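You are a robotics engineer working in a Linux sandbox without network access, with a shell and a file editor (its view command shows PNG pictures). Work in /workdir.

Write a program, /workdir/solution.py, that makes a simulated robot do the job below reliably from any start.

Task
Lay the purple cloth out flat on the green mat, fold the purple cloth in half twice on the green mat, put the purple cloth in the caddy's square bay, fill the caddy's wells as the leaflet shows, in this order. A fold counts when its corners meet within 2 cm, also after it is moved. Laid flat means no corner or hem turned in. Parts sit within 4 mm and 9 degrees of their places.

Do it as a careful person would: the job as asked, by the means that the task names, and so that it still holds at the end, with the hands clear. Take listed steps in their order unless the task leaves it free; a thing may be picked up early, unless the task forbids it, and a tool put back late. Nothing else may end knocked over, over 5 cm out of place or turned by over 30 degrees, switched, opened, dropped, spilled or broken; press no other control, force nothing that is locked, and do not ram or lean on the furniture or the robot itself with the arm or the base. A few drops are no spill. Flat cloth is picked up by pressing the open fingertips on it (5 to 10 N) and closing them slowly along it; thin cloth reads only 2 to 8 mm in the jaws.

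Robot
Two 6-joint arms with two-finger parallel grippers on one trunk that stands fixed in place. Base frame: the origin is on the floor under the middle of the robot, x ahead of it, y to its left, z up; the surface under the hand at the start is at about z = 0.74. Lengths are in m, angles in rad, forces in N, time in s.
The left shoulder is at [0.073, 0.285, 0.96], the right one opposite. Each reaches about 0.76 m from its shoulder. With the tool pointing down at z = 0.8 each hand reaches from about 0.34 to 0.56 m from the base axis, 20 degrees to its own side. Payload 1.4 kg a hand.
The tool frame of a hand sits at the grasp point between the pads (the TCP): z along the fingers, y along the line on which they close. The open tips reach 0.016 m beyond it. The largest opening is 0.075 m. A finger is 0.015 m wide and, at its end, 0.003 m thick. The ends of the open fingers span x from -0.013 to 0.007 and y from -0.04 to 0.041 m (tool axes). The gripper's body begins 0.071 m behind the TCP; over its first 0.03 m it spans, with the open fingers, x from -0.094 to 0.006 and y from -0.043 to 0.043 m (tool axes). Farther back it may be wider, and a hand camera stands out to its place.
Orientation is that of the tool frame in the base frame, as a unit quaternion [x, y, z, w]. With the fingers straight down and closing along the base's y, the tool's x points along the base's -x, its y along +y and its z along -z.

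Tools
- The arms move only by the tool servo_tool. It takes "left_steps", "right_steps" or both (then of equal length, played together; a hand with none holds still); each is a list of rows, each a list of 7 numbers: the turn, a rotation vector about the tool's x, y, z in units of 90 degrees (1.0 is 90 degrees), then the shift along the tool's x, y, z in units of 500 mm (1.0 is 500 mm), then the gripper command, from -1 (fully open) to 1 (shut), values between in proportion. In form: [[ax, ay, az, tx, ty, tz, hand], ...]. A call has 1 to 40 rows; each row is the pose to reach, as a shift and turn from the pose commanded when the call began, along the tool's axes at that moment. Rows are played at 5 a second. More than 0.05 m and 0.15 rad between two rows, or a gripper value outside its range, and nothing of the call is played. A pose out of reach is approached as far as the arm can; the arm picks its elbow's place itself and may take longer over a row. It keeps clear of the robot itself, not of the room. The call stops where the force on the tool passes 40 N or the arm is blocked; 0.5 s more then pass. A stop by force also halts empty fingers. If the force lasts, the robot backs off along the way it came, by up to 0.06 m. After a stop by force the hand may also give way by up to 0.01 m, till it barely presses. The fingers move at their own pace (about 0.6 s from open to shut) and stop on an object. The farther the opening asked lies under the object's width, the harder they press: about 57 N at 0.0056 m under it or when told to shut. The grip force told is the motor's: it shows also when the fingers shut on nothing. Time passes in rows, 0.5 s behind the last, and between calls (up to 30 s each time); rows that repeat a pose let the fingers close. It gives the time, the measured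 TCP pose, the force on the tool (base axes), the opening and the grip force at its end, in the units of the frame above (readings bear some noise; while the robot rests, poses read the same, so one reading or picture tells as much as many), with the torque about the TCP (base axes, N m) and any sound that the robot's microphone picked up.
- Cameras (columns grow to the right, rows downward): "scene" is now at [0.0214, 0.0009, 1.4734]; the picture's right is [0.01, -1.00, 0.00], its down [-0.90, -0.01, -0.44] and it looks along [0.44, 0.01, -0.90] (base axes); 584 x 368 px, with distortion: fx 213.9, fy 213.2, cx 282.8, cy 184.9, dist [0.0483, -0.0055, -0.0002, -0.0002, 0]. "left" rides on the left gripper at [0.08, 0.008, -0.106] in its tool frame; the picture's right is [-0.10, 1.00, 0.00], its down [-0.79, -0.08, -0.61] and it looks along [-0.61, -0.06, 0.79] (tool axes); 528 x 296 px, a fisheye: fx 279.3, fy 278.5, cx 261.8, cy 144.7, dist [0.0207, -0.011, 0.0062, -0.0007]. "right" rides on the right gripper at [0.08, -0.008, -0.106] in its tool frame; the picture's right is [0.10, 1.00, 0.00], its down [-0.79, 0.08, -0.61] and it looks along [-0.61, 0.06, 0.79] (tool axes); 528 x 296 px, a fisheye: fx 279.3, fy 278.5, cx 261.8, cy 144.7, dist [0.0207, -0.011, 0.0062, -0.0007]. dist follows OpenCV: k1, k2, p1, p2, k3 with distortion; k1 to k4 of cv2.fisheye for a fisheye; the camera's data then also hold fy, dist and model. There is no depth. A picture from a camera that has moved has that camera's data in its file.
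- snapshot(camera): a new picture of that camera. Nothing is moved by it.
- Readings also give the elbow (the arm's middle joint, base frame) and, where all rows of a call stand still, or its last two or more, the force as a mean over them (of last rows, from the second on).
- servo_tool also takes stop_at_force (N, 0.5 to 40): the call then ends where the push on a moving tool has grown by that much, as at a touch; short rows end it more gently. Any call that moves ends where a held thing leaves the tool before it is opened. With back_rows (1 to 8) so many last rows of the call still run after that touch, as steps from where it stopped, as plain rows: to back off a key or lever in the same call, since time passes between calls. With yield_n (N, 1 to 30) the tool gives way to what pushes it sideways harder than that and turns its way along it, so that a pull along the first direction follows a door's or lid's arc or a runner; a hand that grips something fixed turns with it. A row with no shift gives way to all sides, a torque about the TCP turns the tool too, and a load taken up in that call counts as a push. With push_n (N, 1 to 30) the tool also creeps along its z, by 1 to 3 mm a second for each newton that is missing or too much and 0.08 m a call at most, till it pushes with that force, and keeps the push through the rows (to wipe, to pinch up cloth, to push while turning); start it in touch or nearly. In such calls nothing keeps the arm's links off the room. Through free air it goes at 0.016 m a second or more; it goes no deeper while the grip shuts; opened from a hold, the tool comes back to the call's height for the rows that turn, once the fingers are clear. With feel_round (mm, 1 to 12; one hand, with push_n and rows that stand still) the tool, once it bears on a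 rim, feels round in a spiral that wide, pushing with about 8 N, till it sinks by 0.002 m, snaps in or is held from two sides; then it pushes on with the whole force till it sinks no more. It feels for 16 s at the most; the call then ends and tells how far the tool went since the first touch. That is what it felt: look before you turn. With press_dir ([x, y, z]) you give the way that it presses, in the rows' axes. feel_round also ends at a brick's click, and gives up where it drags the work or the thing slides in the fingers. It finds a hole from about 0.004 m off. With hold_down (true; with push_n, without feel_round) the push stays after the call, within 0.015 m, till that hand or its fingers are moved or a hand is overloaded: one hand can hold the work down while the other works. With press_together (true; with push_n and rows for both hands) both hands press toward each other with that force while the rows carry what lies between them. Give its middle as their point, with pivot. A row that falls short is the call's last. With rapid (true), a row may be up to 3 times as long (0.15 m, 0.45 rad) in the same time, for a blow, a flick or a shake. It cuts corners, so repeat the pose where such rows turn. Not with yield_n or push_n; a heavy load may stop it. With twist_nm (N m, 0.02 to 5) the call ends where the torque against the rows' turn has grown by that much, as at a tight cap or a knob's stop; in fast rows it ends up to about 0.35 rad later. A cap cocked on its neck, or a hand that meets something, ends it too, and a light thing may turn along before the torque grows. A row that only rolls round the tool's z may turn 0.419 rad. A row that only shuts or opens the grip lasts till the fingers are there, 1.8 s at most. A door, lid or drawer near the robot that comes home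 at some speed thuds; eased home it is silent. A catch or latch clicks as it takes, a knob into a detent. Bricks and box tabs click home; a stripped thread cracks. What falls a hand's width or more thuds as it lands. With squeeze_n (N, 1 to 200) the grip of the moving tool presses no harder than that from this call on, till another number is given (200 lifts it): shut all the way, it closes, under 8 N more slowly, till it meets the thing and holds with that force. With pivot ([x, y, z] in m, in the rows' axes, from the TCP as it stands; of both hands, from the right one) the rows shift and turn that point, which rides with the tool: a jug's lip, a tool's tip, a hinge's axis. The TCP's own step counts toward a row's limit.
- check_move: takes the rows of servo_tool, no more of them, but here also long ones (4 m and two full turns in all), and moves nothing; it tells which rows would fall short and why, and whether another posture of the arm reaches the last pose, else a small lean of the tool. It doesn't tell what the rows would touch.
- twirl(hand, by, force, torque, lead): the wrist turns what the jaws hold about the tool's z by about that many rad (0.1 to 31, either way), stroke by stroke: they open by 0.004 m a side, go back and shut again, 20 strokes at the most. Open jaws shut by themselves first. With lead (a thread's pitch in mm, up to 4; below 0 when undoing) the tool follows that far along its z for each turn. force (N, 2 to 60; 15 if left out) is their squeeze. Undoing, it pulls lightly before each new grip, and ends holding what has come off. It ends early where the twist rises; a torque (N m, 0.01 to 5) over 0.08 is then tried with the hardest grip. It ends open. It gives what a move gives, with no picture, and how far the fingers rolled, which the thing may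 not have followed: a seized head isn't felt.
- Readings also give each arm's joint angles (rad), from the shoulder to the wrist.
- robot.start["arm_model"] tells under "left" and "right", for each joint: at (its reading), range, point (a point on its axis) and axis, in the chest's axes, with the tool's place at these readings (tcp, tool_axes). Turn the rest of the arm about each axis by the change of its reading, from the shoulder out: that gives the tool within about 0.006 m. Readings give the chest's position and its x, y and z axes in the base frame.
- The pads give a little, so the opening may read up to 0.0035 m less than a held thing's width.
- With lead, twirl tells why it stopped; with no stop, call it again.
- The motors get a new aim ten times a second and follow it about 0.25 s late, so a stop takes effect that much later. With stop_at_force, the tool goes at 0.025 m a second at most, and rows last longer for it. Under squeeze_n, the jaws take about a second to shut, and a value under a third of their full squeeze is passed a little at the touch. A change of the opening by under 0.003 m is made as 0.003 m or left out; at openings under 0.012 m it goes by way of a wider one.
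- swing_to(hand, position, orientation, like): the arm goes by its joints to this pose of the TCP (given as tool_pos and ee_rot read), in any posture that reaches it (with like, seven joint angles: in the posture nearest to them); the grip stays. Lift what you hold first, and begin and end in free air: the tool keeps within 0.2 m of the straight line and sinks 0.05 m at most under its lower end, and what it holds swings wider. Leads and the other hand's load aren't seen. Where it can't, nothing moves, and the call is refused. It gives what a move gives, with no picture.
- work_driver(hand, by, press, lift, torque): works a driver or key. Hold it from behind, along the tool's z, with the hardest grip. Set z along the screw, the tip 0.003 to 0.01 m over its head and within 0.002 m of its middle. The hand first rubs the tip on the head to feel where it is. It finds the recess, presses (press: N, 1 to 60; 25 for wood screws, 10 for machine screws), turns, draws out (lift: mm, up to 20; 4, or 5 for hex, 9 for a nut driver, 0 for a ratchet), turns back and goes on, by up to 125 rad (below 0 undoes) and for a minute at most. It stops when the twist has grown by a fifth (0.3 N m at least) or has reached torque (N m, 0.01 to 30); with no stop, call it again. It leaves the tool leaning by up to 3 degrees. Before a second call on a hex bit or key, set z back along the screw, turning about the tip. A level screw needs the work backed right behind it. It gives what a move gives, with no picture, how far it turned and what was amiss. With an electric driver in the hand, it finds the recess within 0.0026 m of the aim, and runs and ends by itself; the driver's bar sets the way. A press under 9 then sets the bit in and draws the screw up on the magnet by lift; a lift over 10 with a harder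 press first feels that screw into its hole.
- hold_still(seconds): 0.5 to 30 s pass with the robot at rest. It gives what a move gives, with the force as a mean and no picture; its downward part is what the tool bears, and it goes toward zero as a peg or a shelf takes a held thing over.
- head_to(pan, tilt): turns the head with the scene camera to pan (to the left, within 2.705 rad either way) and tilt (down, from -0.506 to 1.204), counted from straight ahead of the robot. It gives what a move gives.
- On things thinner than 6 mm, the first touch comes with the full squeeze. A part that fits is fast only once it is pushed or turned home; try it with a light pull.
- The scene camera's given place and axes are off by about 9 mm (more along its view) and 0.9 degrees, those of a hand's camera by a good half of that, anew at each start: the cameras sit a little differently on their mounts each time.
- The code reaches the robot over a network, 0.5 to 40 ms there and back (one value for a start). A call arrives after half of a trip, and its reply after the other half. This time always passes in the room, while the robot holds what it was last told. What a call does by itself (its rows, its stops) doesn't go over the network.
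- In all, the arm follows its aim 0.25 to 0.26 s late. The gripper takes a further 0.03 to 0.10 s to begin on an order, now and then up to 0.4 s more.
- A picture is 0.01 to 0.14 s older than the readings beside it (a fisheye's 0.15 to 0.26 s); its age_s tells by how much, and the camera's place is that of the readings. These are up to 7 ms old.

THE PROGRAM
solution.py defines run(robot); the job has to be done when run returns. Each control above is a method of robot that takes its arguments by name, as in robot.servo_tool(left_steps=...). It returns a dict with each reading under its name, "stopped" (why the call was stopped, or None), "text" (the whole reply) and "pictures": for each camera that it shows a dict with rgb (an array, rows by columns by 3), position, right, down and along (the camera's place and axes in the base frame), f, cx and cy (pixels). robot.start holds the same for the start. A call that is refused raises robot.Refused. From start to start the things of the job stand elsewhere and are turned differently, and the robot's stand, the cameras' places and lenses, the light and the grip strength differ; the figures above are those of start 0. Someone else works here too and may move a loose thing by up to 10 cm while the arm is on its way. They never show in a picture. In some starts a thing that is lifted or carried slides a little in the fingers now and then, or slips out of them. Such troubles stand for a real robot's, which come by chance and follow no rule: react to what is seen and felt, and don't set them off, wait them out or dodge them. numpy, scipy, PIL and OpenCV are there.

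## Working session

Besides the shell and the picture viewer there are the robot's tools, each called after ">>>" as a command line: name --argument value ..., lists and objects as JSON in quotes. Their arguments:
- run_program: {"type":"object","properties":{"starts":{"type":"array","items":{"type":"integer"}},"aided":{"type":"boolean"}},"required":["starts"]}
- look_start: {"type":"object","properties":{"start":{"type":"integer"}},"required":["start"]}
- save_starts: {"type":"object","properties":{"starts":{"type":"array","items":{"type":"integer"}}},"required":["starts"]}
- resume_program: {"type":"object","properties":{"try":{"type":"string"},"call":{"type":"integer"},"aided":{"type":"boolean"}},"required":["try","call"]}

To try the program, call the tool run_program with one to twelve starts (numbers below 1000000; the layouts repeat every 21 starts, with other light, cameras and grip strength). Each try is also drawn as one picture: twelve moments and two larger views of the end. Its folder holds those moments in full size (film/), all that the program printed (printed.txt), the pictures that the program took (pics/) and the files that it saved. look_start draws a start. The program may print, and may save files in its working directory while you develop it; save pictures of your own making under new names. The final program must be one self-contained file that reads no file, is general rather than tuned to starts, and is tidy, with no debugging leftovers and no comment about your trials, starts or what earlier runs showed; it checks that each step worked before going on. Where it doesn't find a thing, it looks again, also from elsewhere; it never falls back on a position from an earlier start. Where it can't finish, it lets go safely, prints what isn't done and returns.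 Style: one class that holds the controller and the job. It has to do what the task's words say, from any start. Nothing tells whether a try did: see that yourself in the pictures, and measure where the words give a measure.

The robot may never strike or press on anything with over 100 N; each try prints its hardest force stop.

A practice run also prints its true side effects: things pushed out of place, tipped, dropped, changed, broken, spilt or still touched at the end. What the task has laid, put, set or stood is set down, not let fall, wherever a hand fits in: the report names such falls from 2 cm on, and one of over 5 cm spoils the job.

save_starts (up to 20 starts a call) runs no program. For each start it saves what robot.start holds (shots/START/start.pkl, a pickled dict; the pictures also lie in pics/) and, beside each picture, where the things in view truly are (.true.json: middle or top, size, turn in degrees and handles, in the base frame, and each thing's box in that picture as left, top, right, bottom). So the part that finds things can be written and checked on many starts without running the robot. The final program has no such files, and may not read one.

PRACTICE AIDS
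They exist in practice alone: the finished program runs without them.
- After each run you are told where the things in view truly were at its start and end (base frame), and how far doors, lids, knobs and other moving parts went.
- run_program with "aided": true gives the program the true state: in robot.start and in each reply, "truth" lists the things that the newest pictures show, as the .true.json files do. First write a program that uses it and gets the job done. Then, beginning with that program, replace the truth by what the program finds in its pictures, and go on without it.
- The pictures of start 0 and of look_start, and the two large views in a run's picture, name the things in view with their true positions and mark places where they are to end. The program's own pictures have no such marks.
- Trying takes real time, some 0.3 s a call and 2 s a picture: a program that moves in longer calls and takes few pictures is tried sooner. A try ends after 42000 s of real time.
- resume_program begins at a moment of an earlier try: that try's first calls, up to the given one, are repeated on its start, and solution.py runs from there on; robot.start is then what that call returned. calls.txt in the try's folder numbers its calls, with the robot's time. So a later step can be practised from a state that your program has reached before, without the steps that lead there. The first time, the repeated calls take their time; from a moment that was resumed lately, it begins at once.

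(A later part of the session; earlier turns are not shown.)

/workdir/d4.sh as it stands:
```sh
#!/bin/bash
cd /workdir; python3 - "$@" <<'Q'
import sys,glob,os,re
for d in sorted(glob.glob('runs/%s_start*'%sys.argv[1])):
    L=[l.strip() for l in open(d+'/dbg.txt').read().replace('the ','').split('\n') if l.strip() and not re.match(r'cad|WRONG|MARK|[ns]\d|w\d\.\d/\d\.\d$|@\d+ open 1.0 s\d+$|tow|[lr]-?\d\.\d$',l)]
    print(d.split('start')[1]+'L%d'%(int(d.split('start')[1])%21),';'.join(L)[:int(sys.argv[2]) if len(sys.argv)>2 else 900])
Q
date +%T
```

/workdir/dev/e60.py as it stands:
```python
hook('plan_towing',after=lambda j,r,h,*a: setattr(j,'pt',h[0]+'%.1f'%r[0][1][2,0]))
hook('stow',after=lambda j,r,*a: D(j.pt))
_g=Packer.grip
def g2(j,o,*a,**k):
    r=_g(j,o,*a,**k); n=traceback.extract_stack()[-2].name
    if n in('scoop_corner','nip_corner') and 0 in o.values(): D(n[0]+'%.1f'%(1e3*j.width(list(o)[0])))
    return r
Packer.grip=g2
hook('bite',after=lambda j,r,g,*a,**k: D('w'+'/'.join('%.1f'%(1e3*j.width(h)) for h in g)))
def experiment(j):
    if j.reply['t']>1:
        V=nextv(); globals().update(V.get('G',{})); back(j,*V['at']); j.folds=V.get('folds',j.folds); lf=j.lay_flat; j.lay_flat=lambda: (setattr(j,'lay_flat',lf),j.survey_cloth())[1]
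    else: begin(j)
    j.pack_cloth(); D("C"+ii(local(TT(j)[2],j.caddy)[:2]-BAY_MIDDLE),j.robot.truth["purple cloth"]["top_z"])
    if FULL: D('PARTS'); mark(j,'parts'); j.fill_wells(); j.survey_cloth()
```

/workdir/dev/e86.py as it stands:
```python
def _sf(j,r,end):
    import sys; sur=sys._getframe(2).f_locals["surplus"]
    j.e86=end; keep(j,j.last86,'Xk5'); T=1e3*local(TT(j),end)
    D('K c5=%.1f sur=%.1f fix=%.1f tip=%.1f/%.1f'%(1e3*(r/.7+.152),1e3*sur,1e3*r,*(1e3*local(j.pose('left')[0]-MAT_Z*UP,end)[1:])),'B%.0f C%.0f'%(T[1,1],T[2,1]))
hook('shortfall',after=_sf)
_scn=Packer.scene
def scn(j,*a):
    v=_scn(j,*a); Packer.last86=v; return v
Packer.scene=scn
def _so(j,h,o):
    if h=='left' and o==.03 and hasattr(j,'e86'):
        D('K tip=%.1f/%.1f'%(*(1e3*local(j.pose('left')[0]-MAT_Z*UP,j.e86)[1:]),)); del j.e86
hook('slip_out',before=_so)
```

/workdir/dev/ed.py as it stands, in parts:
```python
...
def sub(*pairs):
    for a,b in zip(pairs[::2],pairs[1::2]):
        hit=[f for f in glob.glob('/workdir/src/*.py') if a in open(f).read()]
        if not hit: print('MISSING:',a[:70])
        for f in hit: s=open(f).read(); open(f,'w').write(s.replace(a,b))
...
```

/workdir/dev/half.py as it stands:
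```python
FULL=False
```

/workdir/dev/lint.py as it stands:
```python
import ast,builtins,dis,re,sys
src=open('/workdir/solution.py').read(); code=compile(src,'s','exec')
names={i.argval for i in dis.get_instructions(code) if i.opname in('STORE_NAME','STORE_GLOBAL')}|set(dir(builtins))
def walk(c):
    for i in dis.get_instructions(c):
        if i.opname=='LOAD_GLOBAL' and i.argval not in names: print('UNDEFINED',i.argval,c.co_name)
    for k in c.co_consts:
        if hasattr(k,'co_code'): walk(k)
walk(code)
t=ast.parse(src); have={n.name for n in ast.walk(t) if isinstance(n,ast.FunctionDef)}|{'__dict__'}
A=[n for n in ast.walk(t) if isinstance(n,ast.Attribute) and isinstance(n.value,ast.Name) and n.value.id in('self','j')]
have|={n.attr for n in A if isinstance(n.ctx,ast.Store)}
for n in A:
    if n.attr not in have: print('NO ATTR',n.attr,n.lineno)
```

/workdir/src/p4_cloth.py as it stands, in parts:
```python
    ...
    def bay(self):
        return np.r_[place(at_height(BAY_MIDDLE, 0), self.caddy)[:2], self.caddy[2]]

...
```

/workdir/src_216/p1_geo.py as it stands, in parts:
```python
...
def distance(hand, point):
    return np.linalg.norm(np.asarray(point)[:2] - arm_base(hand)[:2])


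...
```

```bash
cd /workdir && ./d4.sh 231 500 | sed 's/ fix=[^ ]* tip=[^;]*//; s/K tip=[^;]*;//'
```

```text
692L20 @109 A-1/16 B-3/13;w5.9;K c5=159.5 sur=9.3;@144 A4/11 B-3/10 D6/6 M12;w7.8;@170 A-1/10 B-3/5 D3/0 M11;C(-80 60) 0.78
693L0 @80 open 0.99 s283;@111 A-4/12 B-1/6;w5.6;K c5=155.8 sur=4.7;@153 A-3/4 B-2/5 D6/-4 M12;w7.8;@180 A-3/15 B-1/10 D7/4 M15;C(-69 66) 0.779
694L1 @106 A-4/16 B-2/12;w6.3;K c5=154.4 sur=8.6;@140 A2/7 B-1/9 D5/4 M9;w8.4;@165 A-9/14 B-2/10 D0/7 M17;C(-72 63) 0.779
695L2 !55  r:meet other ar;@107 A2/14 B-2/9;w7.9;K c5=152.6 sur=7.6;@149 A5/2 B-3/9 D-8/-6 M16;w8.6;@175 A-4/-7 B-2/4 D-13/-19 M25;C(-83 65) 0.778
698L5 !56  r:meet other ar;w2.4;@94 open 0.98 s291;@124 A7/12 B2/10;w6.6;K c5=150.6 sur=6.4;@165 A5/5 B1/10 D2/5 M10;w8.3;@191 A-2/-4 B4/5 D-4/-6 M14;C(-70 78) 0.778
699L6 @81 open 0.99 s282;@112 A-4/13 B-3/7;w7.8;K c5=156.0 sur=2.8;@143 A-2/6 B-4/7 D-1/-6 M13;w8.9;@169 A-2/9 B-1/7 D2/-5 M15;C(-60 75) 0.781
700L7 w4.1;@129 A5/13 B-2/6;w5.8;K c5=156.7 sur=4.0;@170 A12/7 B-1/5 D7/-5 M14;w9.5;@194 A9/3 B-1/0 D6/-10 M13;C(-68 80) 0.785
704L11 @110 A0/15 B-2/10;w6.5;K c5=150.2 sur=7.0;@152 A5/7 B-1/8 D1/8 M9;w7.9;@178 A-6/0 B-1/6 D-5/-2 M9;C(-79 70) 0.781
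705L12 @79 open 0.99 s282;@109 A-1/14 B-2/8;w6.5;K c5=155.0 sur=4.7;@140 A2/15 B-2/8 D-8/0 M18;w8.6;@167 A-4/16 B-1/3 D-8/5 M16;C(-59 67) 0.781
706L13 @112 A-2/14 B1/8;w7.3;K c5=159.5 sur=5.8;@148 A6/8 B5/5 D6/0 M10;w7.6;@173 A2/16 B4/11 D5/6 M16;C(-75 63) 0.777
708L15 @111 A0/11 B-4/6;w8.7;K c5=159.0 sur=4.7;@152 A1/1 B-4/6 D4/-3 M12;w8.2;@178 A-15/-12 B-5/1 D-14/-20 M24;C(-68 69) 0.778
709L16 @109 A-3/15 B0/10;w6.3;K c5=156.7 sur=7.6;@150 A2/9 B0/9 D6/10 M12;w7.8;@174 A-4/9 B-2/7 D5/9 M10;C(-76 59) 0.779
17:10:26
```

```bash
cd /workdir && cat mk.sh && wc -l src/*.py && grep -n "allowance" -B25 -A40 src/p4_cloth.py | sed -n 1,200p
```

```text
#!/bin/bash
# usage: mk.sh [experiment file]
cd /workdir
if [ -n "$1" ]; then cat src/p*.py dev/devtools.py "$@" > solution.py; else cat src/p*.py src/tail.py > solution.py; fi
python3 -m py_compile solution.py
python3 dev/lint.py
   110 src/p0_head.py
   257 src/p1_geo.py
   415 src/p2_vis.py
   350 src/p3_ctl.py
   102 src/p3z_world.py
   510 src/p4_cloth.py
   306 src/p5_parts.py
    32 src/p6_job.py
     4 src/tail.py
  2086 total
376-        """How much farther the strip's raised end has to go, as told by the place where the fold has begun to form."""
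377-        crease = edge_near(self.scene(), place([0.03, -0.16, STACK_Z], end), end[2] + np.pi / 2)
378-        return np.clip(0.7 * (-local(crease, end)[1] - 0.152), -0.008, 0.01)
379-
380-    def fold_second(self, shape):
381-        """Lays the strip's right end over onto its left end, where the right hand will reach the fold."""
382-        hand = "left"
383-        edge, start, ends, flipped = self.bite_strip(hand, shape)
384-        strip = hem_frame(ends)
385-        end = np.r_[ends["left"][:2], strip[2]]
386-        # The strip is as much longer than the cloth as its layers are out of step.
387-        surplus = np.clip(np.linalg.norm(ends["left"] - ends["right"]) - CLOTH_SIDE, 0, 0.014)
388-        first, span = local(start, end), -0.0025 - 0.55 * surplus - 2 * local(start, strip)[1]
389-
390-        def route():
391-            # It ends sideways with the near side raised, which draws the drooping corners out to their full length.
392-            return [(place(first + [aside, share * span, height], end),
393-                     turn(roll * towards(end[2] + np.pi / 2)) @ jaw_axes(end[2] + np.pi / 2, tilt, 0, flipped))
394-                    for aside, share, height, tilt, roll in SECOND_FOLD]
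395-
396-        self.lift_layers(hand, route()[:3], edge, strip[2] + np.pi / 2, 0.024)
397-        move = self.plan_strip_move(strip)
398-        if move.any():
399-            end = self.tow_strip(hand, route()[2], end, move)
400-        # The farther the right hand has to reach into the bay, the more the upper layers fall back on the way there.
401:        allowance = np.array([0.02, 0.032]) * (distance("right", self.bay()) - 0.565)
402:        first[0] += allowance[0]
403-        self.folds = 2
404-        self.carry({hand: route()[3:6]})
405:        span += allowance[1] + self.shortfall(end)
406-        self.carry({hand: route()[6:]})
407-        self.settle({hand: route()[-1][0]}, 0.002, 2)
408-        self.slip_out(hand, 0.03)
409-
410-    def slip_out(self, hand, opening):
411-        """Lets go of the cloth and draws the fingers back along themselves."""
412-        self.grip({hand: opening}, 3)
413-        tip, axes = self.pose(hand)
414-        self.follow({hand: [(tip - 0.04 * axes[:, 2], axes)]}, 0.015, adapt=True)
415-
416-    def lift_layers(self, hand, route, edge, closing, depth):
417-        """Lifts the pinched layers along `route`, and lays them back if one of them stays on the mat."""
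418-        self.carry({hand: route[1:]})
419-        if self.left_behind(hand, edge, closing, depth):
420-            self.carry({hand: route[-2::-1]})
421-            self.grip({hand: 0.03}, 3)
422-            raise Trouble("the fingers missed a layer of the cloth")
423-
424-    def bay(self):
425-        return np.r_[place(at_height(BAY_MIDDLE, 0), self.caddy)[:2], self.caddy[2]]
426-
427-    def plan_towing(self, hand, middle, closing, bite):
428-        """The pose in which the hand takes the folded cloth's edge near its middle, and a route that keeps that edge level."""
429-        bay = self.bay()
430-        aside = np.interp(local(middle, bay)[1], *STOW_ASIDE)
431-        if hand == "left":
432-            end, oversteer, heights = [-0.07, 0.225, 0], 0, ((0.225, 0.26), (0.76, 0.768))
433-        else:
434-            end, oversteer = [0, -0.054, 0], 0.5 * (distance(hand, bay) < 0.6)
435-            heights = (-0.055, -0.025, 0.03, 0.13, 0.255), (0.77, 0.8, 0.822, 0.825, 0.772)
436-        lean = np.interp(max(distance(hand, middle), distance(hand, place(end, bay))), (0.45, 0.61), (0, 0.55))
437-        flipped = better_flipped(hand, (middle, closing), (place(end, bay), bay[2] + np.pi / 2))
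438-        edge, goal = middle + aside * towards(closing - np.pi / 2), np.add(end, [aside, 0, 0])
439-        pose = self.plan_bite(hand, edge, closing, bite, flipped, lean)
440-        square = about_z(-closing - wrap(heading(pose[1][:, 1]) - closing, np.pi)) @ pose[1]
441-        grips = [(abs(roll) + tilt + 25 * lift, lift, about_x(roll) @ about_y(tilt) @ square)
442-                 for roll, tilt, lift in product(np.arange(-0.8, 0.81, 0.04), (-0.1, 0.05, 0.2, 0.35), (0, 0.006, 0.012, 0.018))]
443-        return pose, [self.choose(hand, [(cost, [(place([x, y, np.interp(y, *heights) + lift], bay), about_z(bay[2] + trailing) @ axes)])
444-                                         for cost, lift, axes in grips], STOW_OPENING, room=(-1, 0.008))[0][0]
445-                      for x, y, trailing in towing_track(local(edge + bite.depth * towards(closing), bay), closing - bay[2], goal, oversteer)]
```

```bash
cd /workdir && cat src/p0_head.py && cat src/p4_cloth.py | sed -n 1,375p
```

```text
"""Lay the purple cloth flat, fold it twice, stow it in the caddy and fill the caddy's wells.

The green mat anchors the frame in which everything is measured. Each hand picture is
registered on the edges of the mat and the caddy, and these registrations keep a model of
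each arm's errors up to date, so that all goals can be given as true poses.
"""
from collections import namedtuple
from contextlib import contextmanager, suppress
from functools import lru_cache
from itertools import combinations, product
from types import SimpleNamespace

import cv2
import numpy as np
from scipy.optimize import least_squares
from scipy.spatial.distance import cdist
from scipy.spatial.transform import Rotation

# ---- The robot -------------------------------------------------------------------------
SIDE = {"left": 1, "right": -1}
JOINT_RANGE = np.array([[-2.583, 3.019], [-1.536, 2.059], [0.035, 3.054],
                        [-1.536, 1.536], [0.035, 3.107], [-2.059, 2.059]])
JOINT_LAG = np.array([0.005, 0.016, 0.012, 0.007, 0.007, 0.006])
MOST_ROLL = 1.92
UPPER_ARM, FOREARM, WRIST_DROP = 0.264, np.array([0.245, 0.0, 0.06]), 0.074
WRIST_TO_TCP = np.array([0.0439, 0.0, 0.1663])
DOWN = np.diag([-1.0, 1.0, -1.0])
UP = np.array([0.0, 0.0, 1.0])
FULL_OPENING = 0.075
TIP = np.array([0.0, 0.0, 0.016])
# Outline of the finger on the +y side as the hand camera sees it; y counts from its pad.
FINGER = np.array([[0.0082, 0.0221, -0.0532], [0.0072, 0.0071, -0.0141], [0.0054, 0.0033, 0.016],
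                   [0.0046, 0.0007, 0.016], [-0.0052, 0.0006, 0.016], [-0.0166, 0.0003, 0.0004],
                   [-0.0393, 0.0008, -0.0276]])
# Balls round the wrist, the gripper, its camera and its fingers: place in the tool frame and radius.
HAND_BALLS = np.array([[-0.045, 0, -0.167, 0.055], [-0.042, 0, -0.068, 0.08], [0.082, 0, -0.118, 0.04], [-0.017, 0, -0.003, 0.052]])
SHOULDER_PLATE = ([-1, -0.42, 0.8], [0.146, 0.42, 0.845])
# Spread of an arm's errors: joint zeros, sag of joints 2 to 5, base place and tilt, tool place and tilt.
ARM_SPREAD = np.array([0.02, 0.03, 0.03, 0.04, 0.04, 0.04, 0.003, 0.003, 0.015, 0.015,
                       0.02, 0.02, 0.01, 0.012, 0.015, 0.02, 0.002, 0.002, 0.003, 0.007, 0.007, 0.007])

# ---- The things of the job -------------------------------------------------------------
TABLE_Z, MAT_Z, MAT_HALF = 0.74, 0.741, 0.22
# The caddy's own frame: x away from the robot, y from the wells towards the square bay.
CADDY_HALF = np.array([0.0965, 0.1575])
BAY_MIDDLE, BAY_HALF, BAY_Z, WALL_Z = np.array([0.0, 0.061]), 0.0925, 0.745, 0.77
BLOCK_Z, WELL_Z = 0.766, 0.746
WELLS = np.array([[-0.060, -0.0665, 0.026], [0.002, -0.0665, 0.023], [0.060, -0.0665, 0.020],
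                  [-0.068, -0.1265, 0.012], [-0.027, -0.1265, 0.014], [0.018, -0.1265, 0.016],
                  [0.066, -0.1265, 0.018]])
# The hands keep out of the room behind the caddy, where the leaflet leans.
LEAFLET_ROOM = ([0.135, -0.3, 0], [1, 0.3, 1.02])
# The parts in the leaflet's order. For shares of the height, `profile` gives the share of the radius, `band` the
# edges of a label, and `looks` the logarithms of red and blue over green and the brightness beside the table's.
Part = namedtuple("Part", "name step well radius height profile band looks")
TIN = (0, 0.91), (0.04, 0.97), (0.72, 0.97), (0.74, 1), (0.96, 1), (1, 0.94)
BOTTLE = (0, 0.9), (0.02, 1), (0.72, 1), (0.82, 0.58), (0.98, 0.58), (1, 0.52)
BRUSH = (0, 0.88), (0.02, 1), (0.6, 1), (0.62, 0.93), (0.74, 0.86), (0.98, 0.98), (1, 0.9)
PARTS = (
    Part("chrome paste tin", 1, 1, 0.022, 0.040, TIN, (), ((0.4, 0.7, 0, 0.22), (0.7, 0.8, 0, 0.22), (1, 0.75, 0.03, 0.5))),
    Part("wax tin", 1, 0, 0.025, 0.040, TIN, (), ((0.4, 0.17, -0.4, 0.28), (0.7, 0.17, -0.45, 0.28), (1, 0.17, -0.35, 0.62))),
    Part("alloy polish bottle", 2, 2, 0.019, 0.085, BOTTLE, (0.46, 0.6),
         ((0.12, 0, -0.02, 0.55), (0.36, 0, -0.02, 0.67), (0.53, 0, -0.02, 0.34), (0.68, 0, 0, 0.75), (0.9, 0, 0, 0.85), (1, 0, 0, 1.3))),
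    Part("spoke brush", 3, 4, 0.013, 0.075, BRUSH, (0.61, 0.74),
         ((0.15, 0.22, -0.36, 0.33), (0.48, 0.22, -0.36, 0.36), (0.88, 0.04, -0.03, 0.2), (1, 0.06, -0.04, 0.34))),
    Part("touch-up paint bottle", 3, 3, 0.011, 0.060, BOTTLE, (0.44, 0.7),
         ((0.15, 0, -0.03, 0.22), (0.56, 0, 0, 0.55), (0.85, 0, 0, 0.2), (1, 0, 0, 0.33))),
    Part("saddle soap bottle", 4, 6, 0.017, 0.080, BOTTLE, (0.24, 0.41),
         ((0.12, -0.3, -0.22, 0.27), (0.32, -0.05, -0.05, 0.5), (0.52, -0.4, -0.28, 0.3), (0.68, -0.4, -0.28, 0.32),
          (0.9, -0.48, -0.32, 0.3), (1, -0.4, -0.26, 0.52))),
    Part("visor spray bottle", 4, 5, 0.015, 0.090, BOTTLE, (0.24, 0.4),
         ((0.12, -0.22, 0.33, 0.3), (0.32, -0.03, 0.05, 0.55), (0.52, -0.28, 0.42, 0.36), (0.68, -0.3, 0.44, 0.37),
          (0.9, -0.4, 0.52, 0.33), (1, -0.3, 0.46, 0.54))))
CLOTH_SIDE, CLOTH_Z, STRIP_Z, STACK_Z, RAISED_Z = 0.30, 0.745, 0.747, 0.755, 0.763
# A part is tilted by this angle as it enters its well.
DIP = 0.13
# The least x at which an upright hand can pinch a hem beside the robot's shoulder plate.
NEAREST_CORNER = (0.28, 0.32, 0.39, 0.45), (0.22, 0.25, 0.25, 0.215)
# In a bite at the cloth's edge, one fingertip comes down `depth` inside it and the other `outside` beside it.
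# The soft arm is led into the cloth by `lead`, so that the outer fingertip slides and the inner one stays.
# The hand starts with `tilt`, and adds `tilting` to keep the outer fingertip down against the give of the wrist.
Bite = namedtuple("Bite", "depth outside tilt lead tilting")
CORNER_BITE = Bite(0.021, 0.011, 0.1, 0.005, 0)
STRIP_BITE = Bite(0.029, 0.011, 0.12, 0.021, 0.1)
STACK_BITE = Bite(0.027, 0.022, 0.15, 0.018, 0.13)
# A bite at a corner takes up this much of the cloth's length.
PLEAT = {"left": 0.0075, "right": 0.02}
# A hand that leans outwards as it bites keeps the side hem taut once it has straightened up.
BITE_LEAN = {"left": 0.1, "right": -0.45}
SPLAY = 0.1
# In the second fold, the fingers take the end of the strip this far from its corners.
STRIP_GRIP = 0.062
# Stations of the second fold: shift away from the corners' side, share of the way, height, tilt and roll.
SECOND_FOLD = ((0, 0, 0.008, 0.1, 0), (0, 0.135, 0.065, 0.1, 0), (0, 0.31, 0.118, -0.05, 0),
               (0.012, 0.55, 0.134, -0.4, 0), (0.012, 0.81, 0.1, -0.85, 0.25), (-0.024, 0.96, 0.055, -1.1, 0.25),
               (-0.014, 1.02, 0.026, -1.1, 0.1), (0.001, 1.032, 0.018, -1.1, 0))
STOW_OPENING = 0.046
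# For a short and a long way to the bay, the folded cloth arrives straight if drawn this far from its edge's middle.
STOW_ASIDE = (0.3, 0.45), (0.001, -0.006)
# It trails as if it ran on an axle this far behind the fingers.
TOWED_LENGTH = 0.1
# In the first fold, the hands start to lay the hanging cloth down this far before the middle of its place.
STRIP_START = 0.155
# A corner of the cloth's outline as seen from `eye`; `share` tells how much of a disc round it is cloth.
Corner = namedtuple("Corner", "point outward share eye")


class Trouble(Exception):
    """A step did not work out."""


    # ---- Handling the cloth ------------------------------------------------------------
    def survey_cloth(self):
        """The cloth's outline as the head sees it with the hands out of the way."""
        self.park()
        for pan in (0.0, 0.5, -0.5):
            shape = cloth_shape(self.scene(pan), self.mat, np.arange(-0.36, 0.36, 0.002),
                                np.arange(-0.72, 0.4, 0.002), CLOTH_Z)
            if shape is not None and shape.area > 0.005:
                return shape
        raise Trouble("the purple cloth is not to be seen")

    def hover(self, goals, opening, rise=0.06):
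        """Brings the hands over their poses from above."""
        self.rise(*goals, z=0.86)
        self.swing({hand: self.reach(hand, at_height(tip, 0.9), axes) for hand, (tip, axes) in goals.items()},
                   dict.fromkeys(goals, opening))
        self.follow({hand: [(tip + rise * UP, axes)] for hand, (tip, axes) in goals.items()}, adapt=True)

    def touch_down(self, goals, force, clear):
        """Lines the fingertips up `clear` over their poses, and sets them down with this force."""
        above = {hand: (tip + clear * UP, axes) for hand, (tip, axes) in goals.items()}
        self.follow({hand: [pose] for hand, pose in above.items()}, 0.012)
        self.settle({hand: pose[0] for hand, pose in above.items()}, 0.002)
        self.follow({hand: [pose] for hand, pose in goals.items()}, 0.01)
        if force:
            self.press(goals, force)

    def plan_bite(self, hand, edge, closing, bite, flipped, best_lean=0.0):
        """The pose with one fingertip beside the cloth's edge and the other on the cloth, leaning only sideways."""
        options, span = [], bite.depth + bite.outside
        for lean, swivel in product(np.arange(-0.8, 0.96, 0.05), (0, 0.15, -0.15, 0.3, -0.3)):
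            axes = jaw_axes(closing + swivel, bite.tilt, lean, flipped)
            inner = at_height(edge + bite.depth * towards(closing), MAT_Z + 0.005 * abs(axes[2, 0]) + np.tan(bite.tilt) * span / 2)
            options.append((abs(lean - best_lean) + 1.5 * abs(swivel), [(inner - span / 2 * towards(closing + swivel), axes)]))
        return self.choose(hand, options, span / np.cos(bite.tilt))[0][0]

    def bite(self, goals, closing, bite):
        """Pins the cloth with the inner fingertips and slowly brings the outer ones up to them. Gives the pinned spots."""
        self.grip(dict.fromkeys(goals, bite.depth + bite.outside))
        self.touch_down(goals, 7.0, 0.018)
        pinned = {}
        for _ in range(3):
            shares = np.r_[np.linspace(0, 1, 2 + int(max(map(self.width, goals)) / 0.007)), 1]
            commands = {}
            for hand in goals:
                tip, axes = self.pose(hand)
                slide = self.width(hand) / 2 * axes[:, 1] * np.sign(axes[:, 1] @ towards(closing))
                pinned.setdefault(hand, tip + slide)
                point, axes, _ = forward(hand, self.command[hand])
                tilted = turn(bite.tilting * towards(closing - np.pi / 2)) @ axes
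                point = point + (axes - tilted) @ TIP + bite.lead * towards(closing)
                commands[hand] = [inverse(hand, (point + share * slide * [1, 1, 0], tilted))[0] for share in shares]
            if self.play(commands, {hand: self.width(hand) * (1 - shares) for hand in goals}, squeeze_n=20):
                break
            self.opening.update({hand: self.width(hand) for hand in goals})
            self.press(goals)
        self.grip(dict.fromkeys(goals, 0.0), squeeze_n=200)
        return pinned

    def left_behind(self, hand, edge, closing, depth):
        """Whether a layer of the cloth still lies on the mat between `edge` and this depth."""
        view = self.look(hand)
        pixels = project(view, grid((*edge[:2], closing), np.linspace(depth / 2, depth, 8), np.linspace(-0.008, 0.008, 5), CLOTH_Z))
        return (sample(view.purple, pixels) * (1 - sample(view.hidden, pixels, 1))).mean() > 0.4

    def holds_cloth(self, hand):
        return self.opening[hand] == 0 and self.width(hand) > 0.0008

    def carry(self, routes, step=0.02):
        done = self.follow(routes, step, adapt=True)
        if not all(self.holds_cloth(hand) for hand in routes):
            raise Trouble("the cloth slipped out of the fingers")
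        if not done and any(np.linalg.norm(self.pose(hand)[0] - route[-1][0]) > 0.04 for hand, route in routes.items()):
            raise Trouble("an arm was held up while it carried the cloth")

    def put_down_cloth(self):
        """Lays whatever the hands still hold of the cloth out on the mat and lets go."""
        holding = [hand for hand in SIDE if self.holds_cloth(hand)]
        empty = [hand for hand in SIDE if hand not in holding]
        if empty:
            self.grip({hand: max(0.03, self.opening[hand]) for hand in empty})
            self.park(*empty)
        if holding:
            routes = {}
            for hand in holding:
                tip, axes = self.pose(hand)
                y = 0.12 * SIDE[hand] * (len(holding) - 1)
                stops = [[0.1, y, tip[2]], [-0.12, y, 0.765]] if tip[2] > 0.82 else [local(at_height(tip, 0.76), self.sheet)]
                routes[hand] = [(place(stop, self.sheet), axes) for stop in stops]
            self.follow(routes, 0.02, adapt=True)
            self.grip({hand: 0.03 for hand in holding}, 3)
            self.park(*holding)

    @contextmanager
    def handling_cloth(self):
        """Frees the hands if the step within fails, so that another can be tried."""
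        try:
            yield
        except Trouble as trouble:
            print(f"Trying again, as {trouble}.")
            self.put_down_cloth()

    # ---- Laying the cloth flat ---------------------------------------------------------
    def touchdown(self, sheet):
        """The farthest place (x and y in `sheet`) from which the hands can start to draw the hanging cloth down."""
        spots = np.array(list(product(np.arange(0, 0.221, 0.005), (0, -0.02, -0.04, 0.02, 0.04), [0])))
        fine = local(place(spots, sheet), self.mat)[:, 0] < np.where(spots[:, 1] < 0, 0.19, 0.235)
        for hand, side in SIDE.items():
            fine &= np.linalg.norm((place(spots + [0.018, 0.138 * side, 0], sheet) - arm_base(hand))[:, :2], axis=1) < 0.775
        return spots[np.argmax(fine + np.minimum(spots[:, 0], 0.19) + 0.1 * spots[:, 0] - 0.3 * np.abs(spots[:, 1])), :2]

    def best_place(self, half, strains):
        """The frame on the mat, for a cloth of these half sides, at which the strains that it gives are least."""
        frames = [np.r_[place([x, y, 0], self.mat)[:2], self.mat[2] + yaw]
                  for x, y, yaw in product(np.linspace(-0.11, 0.11, 21), np.linspace(-0.055, 0.055, 11), np.linspace(-0.3, 0.3, 7))
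                  if (np.abs(about_z(yaw)[:2, :2]) @ half + np.abs([x, y])).max() < MAT_HALF - 0.0145]
        return min(frames, key=lambda frame: np.sum(np.maximum(strains(frame), 0) ** 2) + 0.05 * np.sum((frame - self.mat) ** 2))

    def sheet_strains(self, frame):
        """What makes it hard for the arms to lay the open cloth here, and to take it up again."""
        near = {hand: place([-0.15, 0.15 * side, 0], frame) for hand, side in SIDE.items()}
        run_up, aside = self.touchdown(frame)
        return [0.21 - run_up, 8 * (0.17 - run_up), 0.5 * abs(aside), distance("right", near["right"]) - 0.48,
                *(weight * (least - point[0]) for point in near.values() for weight, least in ((0.4, 0.3), (8, 0.2)))]

    def strip_strains(self, frame):
        """What makes it hard for the arms to lay the cloth here in the first fold, and to fold it again."""
        start = place([[-STRIP_START, -0.15, 0], [-STRIP_START, 0.15, 0]], frame)
        return [10 * (0.195 - start[:, 0].min()), 5 * (-0.24 - local(start, self.mat)[:, 0].min()),
                2 * (distance("left", place([0, -0.14, 0], frame)) - 0.43), distance("right", place([0, -0.14, 0], frame)) - 0.55]
< truncated lines 242-262 >
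...ng = np.interp(abs(near[1]), *NEAREST_CORNER) - near[0]
            if lacking < 0:
                break
            edge, closing = far + 0.012 * unit(near - far), sheet[2] - side * np.pi / 2
            hand, shift = min(SIDE, key=lambda hand: distance(hand, edge)), min(lacking + 0.035, 0.085) * towards(sheet[2] - 0.1 * side)
            goal = {hand: self.plan_bite(hand, edge, closing, CORNER_BITE, better_flipped(hand, (edge, closing)))}
            self.hover(goal, FULL_OPENING)
            pinned, axes = self.bite(goal, closing, CORNER_BITE._replace(lead=0.012))[hand], goal[hand][1]
            self.carry({hand: [(pinned + 0.015 * UP, axes), (pinned + 0.008 * UP + shift, axes)]}, 0.012)
            self.grip({hand: 0.025}, 2)
            shape = self.survey_cloth()
        return shape

    def choose_hem(self, shape):
        """The corners, for the right and the left hand, that most likely end one free hem."""
        options = []
        for pair in combinations(shape.corners, 2):
            right, left = sorted(pair, key=lambda corner: corner.point @ towards(self.mat[2] + 2.0))
            length = np.linalg.norm(right.point - left.point)
            if abs(length / CLOTH_SIDE - 0.96) < 0.1 and max(distance("right", right.point), distance("left", left.point)) < 0.72:
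                shadow = hem_shadow(shape.view, right.point, left.point)
                height, bonus = (RAISED_Z, 0.2) if shadow > 0.18 else (CLOTH_Z, 0)
                options.append((shadow + bonus - 2 * (right.share + left.share),
                                {"right": corner_at(right, height), "left": corner_at(left, height)}))
        if not options:
            raise Trouble("no free hem of the cloth is to be seen")
        return max(options, key=lambda option: option[0])[1]

    def inspect_corner(self, hand, corner):
        """The corner as the hand sees it from over the cloth, where it stands out against the table."""
        sight = towards(heading(corner.point - corner.eye)) + 0.7 * corner.outward
        roll = np.clip(wrap(heading(sight) - bearing(hand, corner.point)), -1.4, 1.4)
        self.rise(hand)
        self.swing({hand: self.viewpoint(hand, corner.point, 0.24, roll)}, {hand: FULL_OPENING})
        return corner_near(self.look(hand), corner.point, corner.outward).point

    def plan_scoop(self, hand, point, inward, flipped):
        """The fingertips' way for slipping one finger under a raised corner."""
        options = []
        for swivel, tilt, lean, flip in product((0, -0.25, -0.5, 0.25), (0.7, 0.55, 0.85, 1.0), np.arange(-0.6, 0.61, 0.15), (0, 1)):
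            way, end = towards(inward + swivel), point + (0.025 - 0.008 * abs(lean)) * towards(inward) + 0.01 * abs(lean) * UP
            axes = jaw_axes(inward + swivel, tilt, lean, flip)
            middle = 0.015 * axes[:, 1] * np.sign(axes[:, 1] @ way)
            poses = [(end - back * way + lift * UP + middle, axes) for back, lift in
                     ((0.036, 0.012), (0.036, -0.01), (0.008, -0.01), (0.006, 0.001))]
            room = self.clearance(poses[1], 0.03)[1]
            options.append((np.hypot(swivel, tilt - 0.7) + 2.5 * abs(lean) + 60 * max(0.015 - room, 0) + (flip != flipped), poses, flip))
        return self.choose(hand, options, 0.03, room=(-1, 0.002))

    def plan_nip(self, hand, tip, closing, flipped):
        """The most upright pose in which the hand can come down on `tip`."""
        options = []
        for swivel, lean, aside, flip in product((0, 0.2, -0.2, 0.4, -0.4), np.arange(0, 1.1, 0.05), (0, 0.5, -0.5, 1, -1), (0, 1)):
            axes = turn(lean * towards(bearing(hand, tip) + aside - np.pi / 2)) @ jaw_axes(closing + swivel, 0, 0, flip)
            options.append((abs(swivel) + lean + abs(axes[2, 1]) + 0.3 * (flip != flipped), [(tip, axes), (tip + 0.05 * UP, axes)], flip))
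        return self.choose(hand, options, 0.04)

    def scoop_corner(self, hand, poses):
        """Slips one finger under a corner that lies on other layers, higher or lower till the jaws hold that layer alone."""
        self.hover({hand: poses[0]}, 0.03, rise=0.03)
        self.look(hand)
        lift = 0
        for _ in range(3):
            self.follow({hand: poses[:1]}, 0.012)
            self.settle({hand: poses[0][0]}, 0.002)
            self.follow({hand: [(tip + lift * UP, axes) for tip, axes in poses[1:]]}, 0.006)
            self.grip({hand: 0.0}, 4, squeeze_n=200)
            if self.holds_cloth(hand) and self.width(hand) < 0.004:
                return
            lift += 0.005 if self.holds_cloth(hand) else -0.004
            self.grip({hand: 0.03}, 3)
        self.follow({hand: poses[:1]}, 0.012)

    def nip_corner(self, hand, pose, raised):
        """Takes a corner from above, with the fingers centred on the cloth's tip if that stands up."""
        tip, axes = pose
        self.hover({hand: pose}, 0.042)
        view, offsets = self.look(hand), np.outer(np.arange(-0.03, 0.031, 0.001), unit(axes[:, 1] * [1, 1, 0]))
        across = sample(view.purple, project(view, tip + 0.01 * UP + offsets))
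        if across.sum() < 6:
            raise Trouble("a corner of the cloth is not where it was expected")
        tip = tip + raised * across @ offsets / across.sum()
        self.touch_down({hand: (tip, axes)}, 0 if raised else 7.0, 0.028)
        self.grip({hand: 0.0}, 4, squeeze_n=200)

    def take_corner(self, hand, corner, facing):
        """Takes hold of a hem's corner. Gives the fingertips' offset from it, their spot on the hem and the hand's flip."""
        inward, closing, drawn_in = {"left": (-1.2, 0.2, 0.024), "right": (0.7, 0.5, -0.01)}[hand]
        point = self.inspect_corner(hand, corner)
        raised = point[2] > CLOTH_Z + 0.005
        flipped = better_flipped(hand, (point, facing + closing), (place([-0.13, 0.14 * SIDE[hand], 0], self.sheet), self.sheet[2]))
        if raised and hand == "right":
            with suppress(Trouble):
                poses, flipped = self.plan_scoop(hand, point, facing + closing, flipped)
                self.scoop_corner(hand, poses)
                offset = self.pose(hand)[0] - point
        if not self.holds_cloth(hand):
            offset = (0.012 if raised else 0.017) * towards(facing + inward)
            tip = at_height(point + offset, RAISED_Z - 0.016 if raised else MAT_Z)
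            poses, flipped = self.plan_nip(hand, tip, facing + closing, flipped)
            self.nip_corner(hand, poses[0], raised)
        if not self.holds_cloth(hand):
            raise Trouble(f"the {hand} hand missed its corner of the cloth")
        return offset, hem_spot(hand, offset + drawn_in * towards(facing), facing), flipped

    def carry_hem(self, hold, frame, stations, slack=-0.001):
        """Carries the hem's middle through stations: x and z in `frame`, the hands' tilt, and y if it is not 0."""
        routes = {hand: [(place([x, sum(y) - slack * SIDE[hand], z] + spot, frame), jaw_axes(frame[2], tilt, SPLAY * SIDE[hand], flipped))
                         for x, z, tilt, *y in stations] for hand, (spot, flipped) in hold.items()}
        self.carry(routes)
        return {hand: route[-1][0] for hand, route in routes.items()}

    def make_room(self, pivot):
        """Leans the left hand, and swings its corner about the hem's other end, till the right arm can pass."""
        tip, axes = self.pose("left")
        line = towards(bearing("right", pivot))
        share = np.clip((0.21 - (tip - pivot) @ np.cross(UP, line)) / 0.08, 0, 1)
        if share > 0.2:
            goal = at_height(pivot + about_z(-0.16 * share) @ (tip - pivot) * 0.98, tip[2] + 0.03)
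            self.carry({"left": [(tip + 0.025 * UP, axes), (goal, turn(-0.4 * share * line) @ axes)]})

    def take_free_hem(self, hem):
        """Takes the crumpled cloth by the ends of one hem. Gives how the hands hold it, and the hem's frame."""
        facing, hold, corners = heading(hem["left"].point - hem["right"].point) - np.pi / 2, {}, {}
        for hand in SIDE:
            offset, *hold[hand] = self.take_corner(hand, hem[hand], facing)
            if hand == "left":
                self.make_room(hem["right"].point)
            corners[hand] = self.pose(hand)[0] - offset
        return hold, hem_frame(corners)

    def take_near_hem(self, shape):
        """Takes the open cloth by its near corners. Gives how the hands hold it, and the hem's frame."""
        seen = cloth_box(self.draw_away(shape), self.sheet[2])[2]
        corners = {"right": seen[0], "left": seen[1]}
        facing = hem_frame(corners)[2]
        flips = {hand: better_flipped(hand, (corners[hand], facing)) for hand in SIDE}

        def bites():
            return {hand: self.plan_bite(hand, corners[hand] - 0.011 * towards(facing + side * np.pi / 2),
                                         facing, CORNER_BITE, flips[hand], BITE_LEAN[hand]) for hand, side in SIDE.items()}

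        self.hover(bites(), FULL_OPENING)
        corners = {hand: corner_near(self.look(hand), corners[hand], towards(facing + side * 0.75 * np.pi)).point
                   for hand, side in SIDE.items()}
        pinned = self.bite(bites(), facing, CORNER_BITE)
        if not all(self.holds_cloth(hand) and self.width(hand) < 0.01 for hand in SIDE):
            raise Trouble("a corner of the cloth was missed or bunched up")
        spots = {hand: hem_spot(hand, pinned[hand] - corners[hand], facing) * [0, 1, 0] + [PLEAT[hand], 0, 0] for hand in SIDE}
        return {hand: (spots[hand], flips[hand]) for hand in SIDE}, hem_frame(corners)

    def spread(self, hold, start):
        """Lifts the cloth by one hem till it hangs open, and draws it down onto the mat."""
        sheet = self.sheet
        start[2] = sheet[2] + wrap(start[2] - sheet[2])
        for gone, turned, z, tilt in ((0.15, 0.15, 0.86, 0.1), (0.5, 0.55, 0.97, 0.4), (1, 1, 1.07, 0.4)):
            self.carry_hem(hold, start + (sheet - start) * [gone, gone, turned], [(0, z, tilt)], 0.005)
        run_up, aside = self.touchdown(sheet)
        self.carry_hem(hold, sheet, [(run_up, 1.045, 0.8, aside)])
        self.reply = self.robot.hold_still(seconds=1.0)
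        righting = np.interp(place([-0.15, -0.15, 0], sheet)[0], (0.26, 0.3), (0.6, 0.4))
        tips = self.carry_hem(hold, sheet, [(run_up - share * (run_up + 0.146), z, 0.8 - righting * share, aside * max(1 - share / 0.8, 0))
                                            for share, z in ((0.3, 0.995), (0.57, 0.94), (0.79, 0.87), (0.92, 0.81), (1, 0.753))])
        self.settle({hand: tip + 0.008 * SIDE[hand] * towards(sheet[2] + np.pi / 2) for hand, tip in tips.items()}, 0.003, 1)
        self.grip({hand: 0.03 for hand in SIDE}, 3)

    # ---- Folding and stowing -----------------------------------------------------------
    def fold_first(self, hold, start):
        """Lifts the near hem, lays the hanging cloth down from its other hem and brings the hems together."""
        strip = self.best_place([0.085, 0.155], self.strip_strains)
        frame = np.r_[place([-STRIP_START, 0, 0], strip)[:2], strip[2]]
        self.carry_hem(hold, start, [(0, 0.8, 0.3)], 0.003)
        self.carry_hem(hold, frame, [(0.11, 1.05, 0.3), (0, 1.045, 0.3)])
        self.reply = self.robot.hold_still(seconds=1.0)
        self.carry_hem(hold, frame, [(0.115, 0.99, 0.2), (0.225, 0.935, 0.2), (0.235, 0.89, 0.2), (0.17, 0.86, 0.3)])
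        hem = hem_frame({hand: outer_corner(self.look(hand), place([0.06, 0.15 * side, CLOTH_Z], frame), frame[2], side)
                         for hand, side in SIDE.items()})
        # The upper layer is laid to the left by half of what it gains as the inner one of the next fold.
        # That is less if the strip is drawn along for that fold.
        aside = 0.0125 - 0.026 * np.linalg.norm(self.plan_strip_move(hem))
        hold = {hand: (spot + [0, aside, 0], flipped) for hand, (spot, flipped) in hold.items()}
        stations = (0.165, 0.875, 0.25), (0.115, 0.848, 0.3), (0.068, 0.818, 0.4), (0.025, 0.778, 0.4), (0, 0.758, 0.4)
        self.settle(self.carry_hem(hold, hem, stations), 0.002, 2)
        # The taut hem springs towards the hand that opens last.
        for hand in ("right", "left"):
            self.grip({hand: 0.025}, 2)
        self.folds = 1

    def bite_strip(self, hand, shape):
        """Takes both layers at the strip's right end. Gives the bitten edge, the pinned spot, the near corners and the flip."""
        strip, _, seen = cloth_box(shape, self.mat[2])
        closing, ends = strip[2] + np.pi / 2, {}
        flipped = better_flipped(hand, ((seen[0] + seen[3]) / 2, closing), ((seen[1] + seen[2]) / 2, closing))
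        for end, corner in (("left", seen[1]), ("right", seen[0])):
            self.hover({hand: (corner - 0.005 * towards(strip[2]), jaw_axes(closing, 0, 0, flipped))}, FULL_OPENING, rise=0.08)
            ends[end] = outer_corner(self.look(hand), at_height(corner, STRIP_Z), strip[2], SIDE[end])
        closing = heading(ends["left"] - ends["right"])
        edge = at_height(ends["right"] + STRIP_GRIP * towards(closing - np.pi / 2), CLOTH_Z)
        self.follow({hand: [(edge + 0.05 * UP, jaw_axes(closing, 0.1, 0, flipped))]}, adapt=True)
        edge = edge_near(self.look(hand), edge, closing)
        # A stretched arm gives way more.
        bite = STRIP_BITE._replace(lead=STRIP_BITE.lead * max(distance(hand, edge) / 0.42, 1))
        return edge, self.bite({hand: self.plan_bite(hand, edge, closing, bite, flipped)}, closing, bite)[hand], ends, flipped

    def tow_strip(self, hand, raised, end, move):
        """Draws the strip along by its raised end. Gives the frame of its other end, moved as that is seen to move."""
        (tip, axes), outlines = raised, []
        taut = tip - 0.066 * towards(end[2] + np.pi / 2) - 0.045 * UP
        for moved, route in ((0, []), (move, [(taut, axes), (taut + move, axes)])):
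            self.carry({hand: route + [(tip + moved, about_z(0.3) @ axes)]}, 0.015)
            outlines.append(cloth_near(self.look(hand), place([0.075, -0.03, STRIP_Z], end) + moved, 0.13).edge)
        before = local(outlines[0], end)
        before = before[before[:, 1] > -0.06]
        return least_squares(lambda frame: cdist(place(before, frame), outlines[1]).min(1), end + move,
                             loss="soft_l1", f_scale=0.001, x_scale=[0.01, 0.01, 0.1]).x

    def plan_strip_move(self, strip):
        """The move along itself that brings the strip's middle as near to the right arm as it needs it."""
        crease = place([[0, 0, 0], [0.08, 0, 0], [0.16, 0, 0]], strip)
        moves = [length * towards(strip[2] - np.pi / 2) for length in np.arange(0.04, 0.25, 0.005)]
        moves = [move for move in moves if (local(crease + move, self.mat)[:, :2] + MAT_HALF > [0.022, 0.018]).all()]
        return min([np.zeros(3)] + moves, key=lambda move: max(distance("right", crease[1] + move), 0.54) + 0.3 * np.linalg.norm(move))

    def shortfall(self, end):
```

```bash
cd /workdir && sed -n 445,510p src/p4_cloth.py && cat src/p6_job.py src/tail.py
```

```text
                      for x, y, trailing in towing_track(local(edge + bite.depth * towards(closing), bay), closing - bay[2], goal, oversteer)]

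    def stow(self, shape):
        """Draws the folded cloth by its closed edge into the bay, or first to where the right hand reaches it."""
        stack, size, _ = cloth_box(shape, self.mat[2])
        edge = place([0, -size[1] / 2, STACK_Z], stack)
        hand = "left"
        with suppress(Trouble):
            self.plan_towing("right", edge, stack[2] + np.pi / 2, STACK_BITE)
            hand = "right"
        self.swing({hand: self.viewpoint(hand, edge, 0.28)}, {hand: FULL_OPENING})
        seen = cloth_box(cloth_near(self.look(hand), at_height(stack, STACK_Z), 0.15), stack[2])[2]
        edge, closing = (seen[0] + seen[3]) / 2, heading(seen[3] - seen[0]) + np.pi / 2
        bite = STACK_BITE
        for tries_left in (2, 1, 0):
            self.hover({hand: self.plan_towing(hand, edge, closing, bite)[0]}, FULL_OPENING)
            pose, route = self.plan_towing(hand, edge_near(self.look(hand), edge, closing), closing, bite)
            pinned = self.bite({hand: pose}, closing, bite)[hand]
            # Jaws that hold fewer or more than the four layers would draw them apart.
            if 0.0068 < self.width(hand) < 0.0105 or not tries_left:
                break
            bite = bite._replace(depth=bite.depth + 0.005 * np.sign(0.008 - self.width(hand)))
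            self.slip_out(hand, 0.03)
        self.carry({hand: [(at_height(pinned, 0.765), pose[1])] + route}, 0.015)
        self.settle({hand: route[-1][0]}, 0.003, 1)
        self.slip_out(hand, STOW_OPENING)

    def looks_folded(self, shape):
        """Whether the outline is that of the cloth after the folds that were made."""
        size = cloth_box(shape, self.mat[2])[1]
        return (self.folds > 0 and np.abs(size - [0.165, 0.3 if self.folds == 1 else 0.165]).max() < 0.035
                and shape.area > (0.9 - 0.1 * self.folds) * size.prod())

    def lies_in_bay(self, shape):
        return np.abs(local(shape.middle, self.bay())[:2]).max() < 0.03

    def lay_flat(self):
        """Spreads the cloth till it is seen to lie flat on the mat. Gives its outline."""
        for _ in range(7):
            shape = self.survey_cloth()
            if self.lies_flat(shape):
                return shape
            with self.handling_cloth():
                self.spread(*self.take_near_hem(shape) if self.lies_open(shape) else self.take_free_hem(self.choose_hem(shape)))
        raise Trouble("the cloth could not be laid flat")

    def pack_cloth(self):
        """Lays, folds and stows the cloth, each time going on from the state in which it is seen."""
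        shape = self.lay_flat()
        for _ in range(10):
            if self.folds == 2 and self.lies_in_bay(shape):
                return
            if not self.looks_folded(shape):
                self.folds = 0
                if not self.lies_open(shape):
                    shape = self.lay_flat()
            with self.handling_cloth():
                if self.folds == 0:
                    self.fold_first(*self.take_near_hem(shape))
                elif self.folds == 1:
                    self.fold_second(shape)
                else:
                    self.stow(shape)
            shape = self.survey_cloth()
        raise Trouble("the cloth could not be folded and stowed")


    # ---- The job -----------------------------------------------------------------------
    def get_bearings(self):
        self.park()
        self.find_mat()
        for hand in SIDE:
            self.calibrate(hand)
            self.park(hand)
        self.survey_table()
        self.sheet = self.best_place([CLOTH_SIDE / 2] * 2, self.sheet_strains)

    def let_go(self):
        """Sets down whatever the hands still hold, and takes them out of the way."""
        for part in list(self.held):
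            tip, axes = self.carrying_pose(part, spot_under(part, self.poses[part]), self.pose("right")[1])
            self.rise("right")
            self.follow({"right": [(at_height(tip, 0.9), axes), (tip, axes)]}, 0.015, adapt=True)
            self.release_part(part)
        self.put_down_cloth()

    def work(self):
        """Does the steps in their order, and says which of them are not done."""
        steps = [(self.get_bearings, "finding the things"), (self.pack_cloth, "folding and stowing the cloth"),
                 (self.fill_wells, "filling the wells")]
        try:
            while steps:
                steps[0][0]()
                del steps[0]
        except (Trouble, self.robot.Refused) as trouble:
            print(f"Not done: {', '.join(name for _, name in steps)} ({trouble}).")
        with suppress(Trouble, self.robot.Refused):
            self.let_go()


def run(robot):
    Packer(robot).work()
```

```bash
cd /workdir && cp src/p4_cloth.py /tmp/p4_before232.py && python3 - <<'EOF'
import sys
sys.path.insert(0,'dev')
from ed import *
sub('''        # The farther the right hand has to reach into the bay, the more the upper layers fall back on the way there.
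        allowance = np.array([0.02, 0.032]) * (distance("right", self.bay()) - 0.565)
''','''        # The upper layers fall back on the way to the bay, the more the farther the hand reaches and the strip was drawn.
        allowance = np.array([0.02, 0.032]) * (distance("right", self.bay()) - 0.565 + 0.45 * np.linalg.norm(move))
''')
EOF
./mk.sh dev/cl.py dev/pa.py dev/ca.py dev/half.py dev/e60.py dev/e86.py | grep -v "NO ATTR"; python3 -c "
print([ (s,s%21) for s in range(714,760) if s%21 in (2,3,4,5,7,8,9,10,14,15,17,19)])"
```

```text
[(716, 2), (717, 3), (718, 4), (719, 5), (721, 7), (722, 8), (723, 9), (724, 10), (728, 14), (729, 15), (731, 17), (733, 19), (737, 2), (738, 3), (739, 4), (740, 5), (742, 7), (743, 8), (744, 9), (745, 10), (749, 14), (750, 15), (752, 17), (754, 19), (758, 2), (759, 3)]
```

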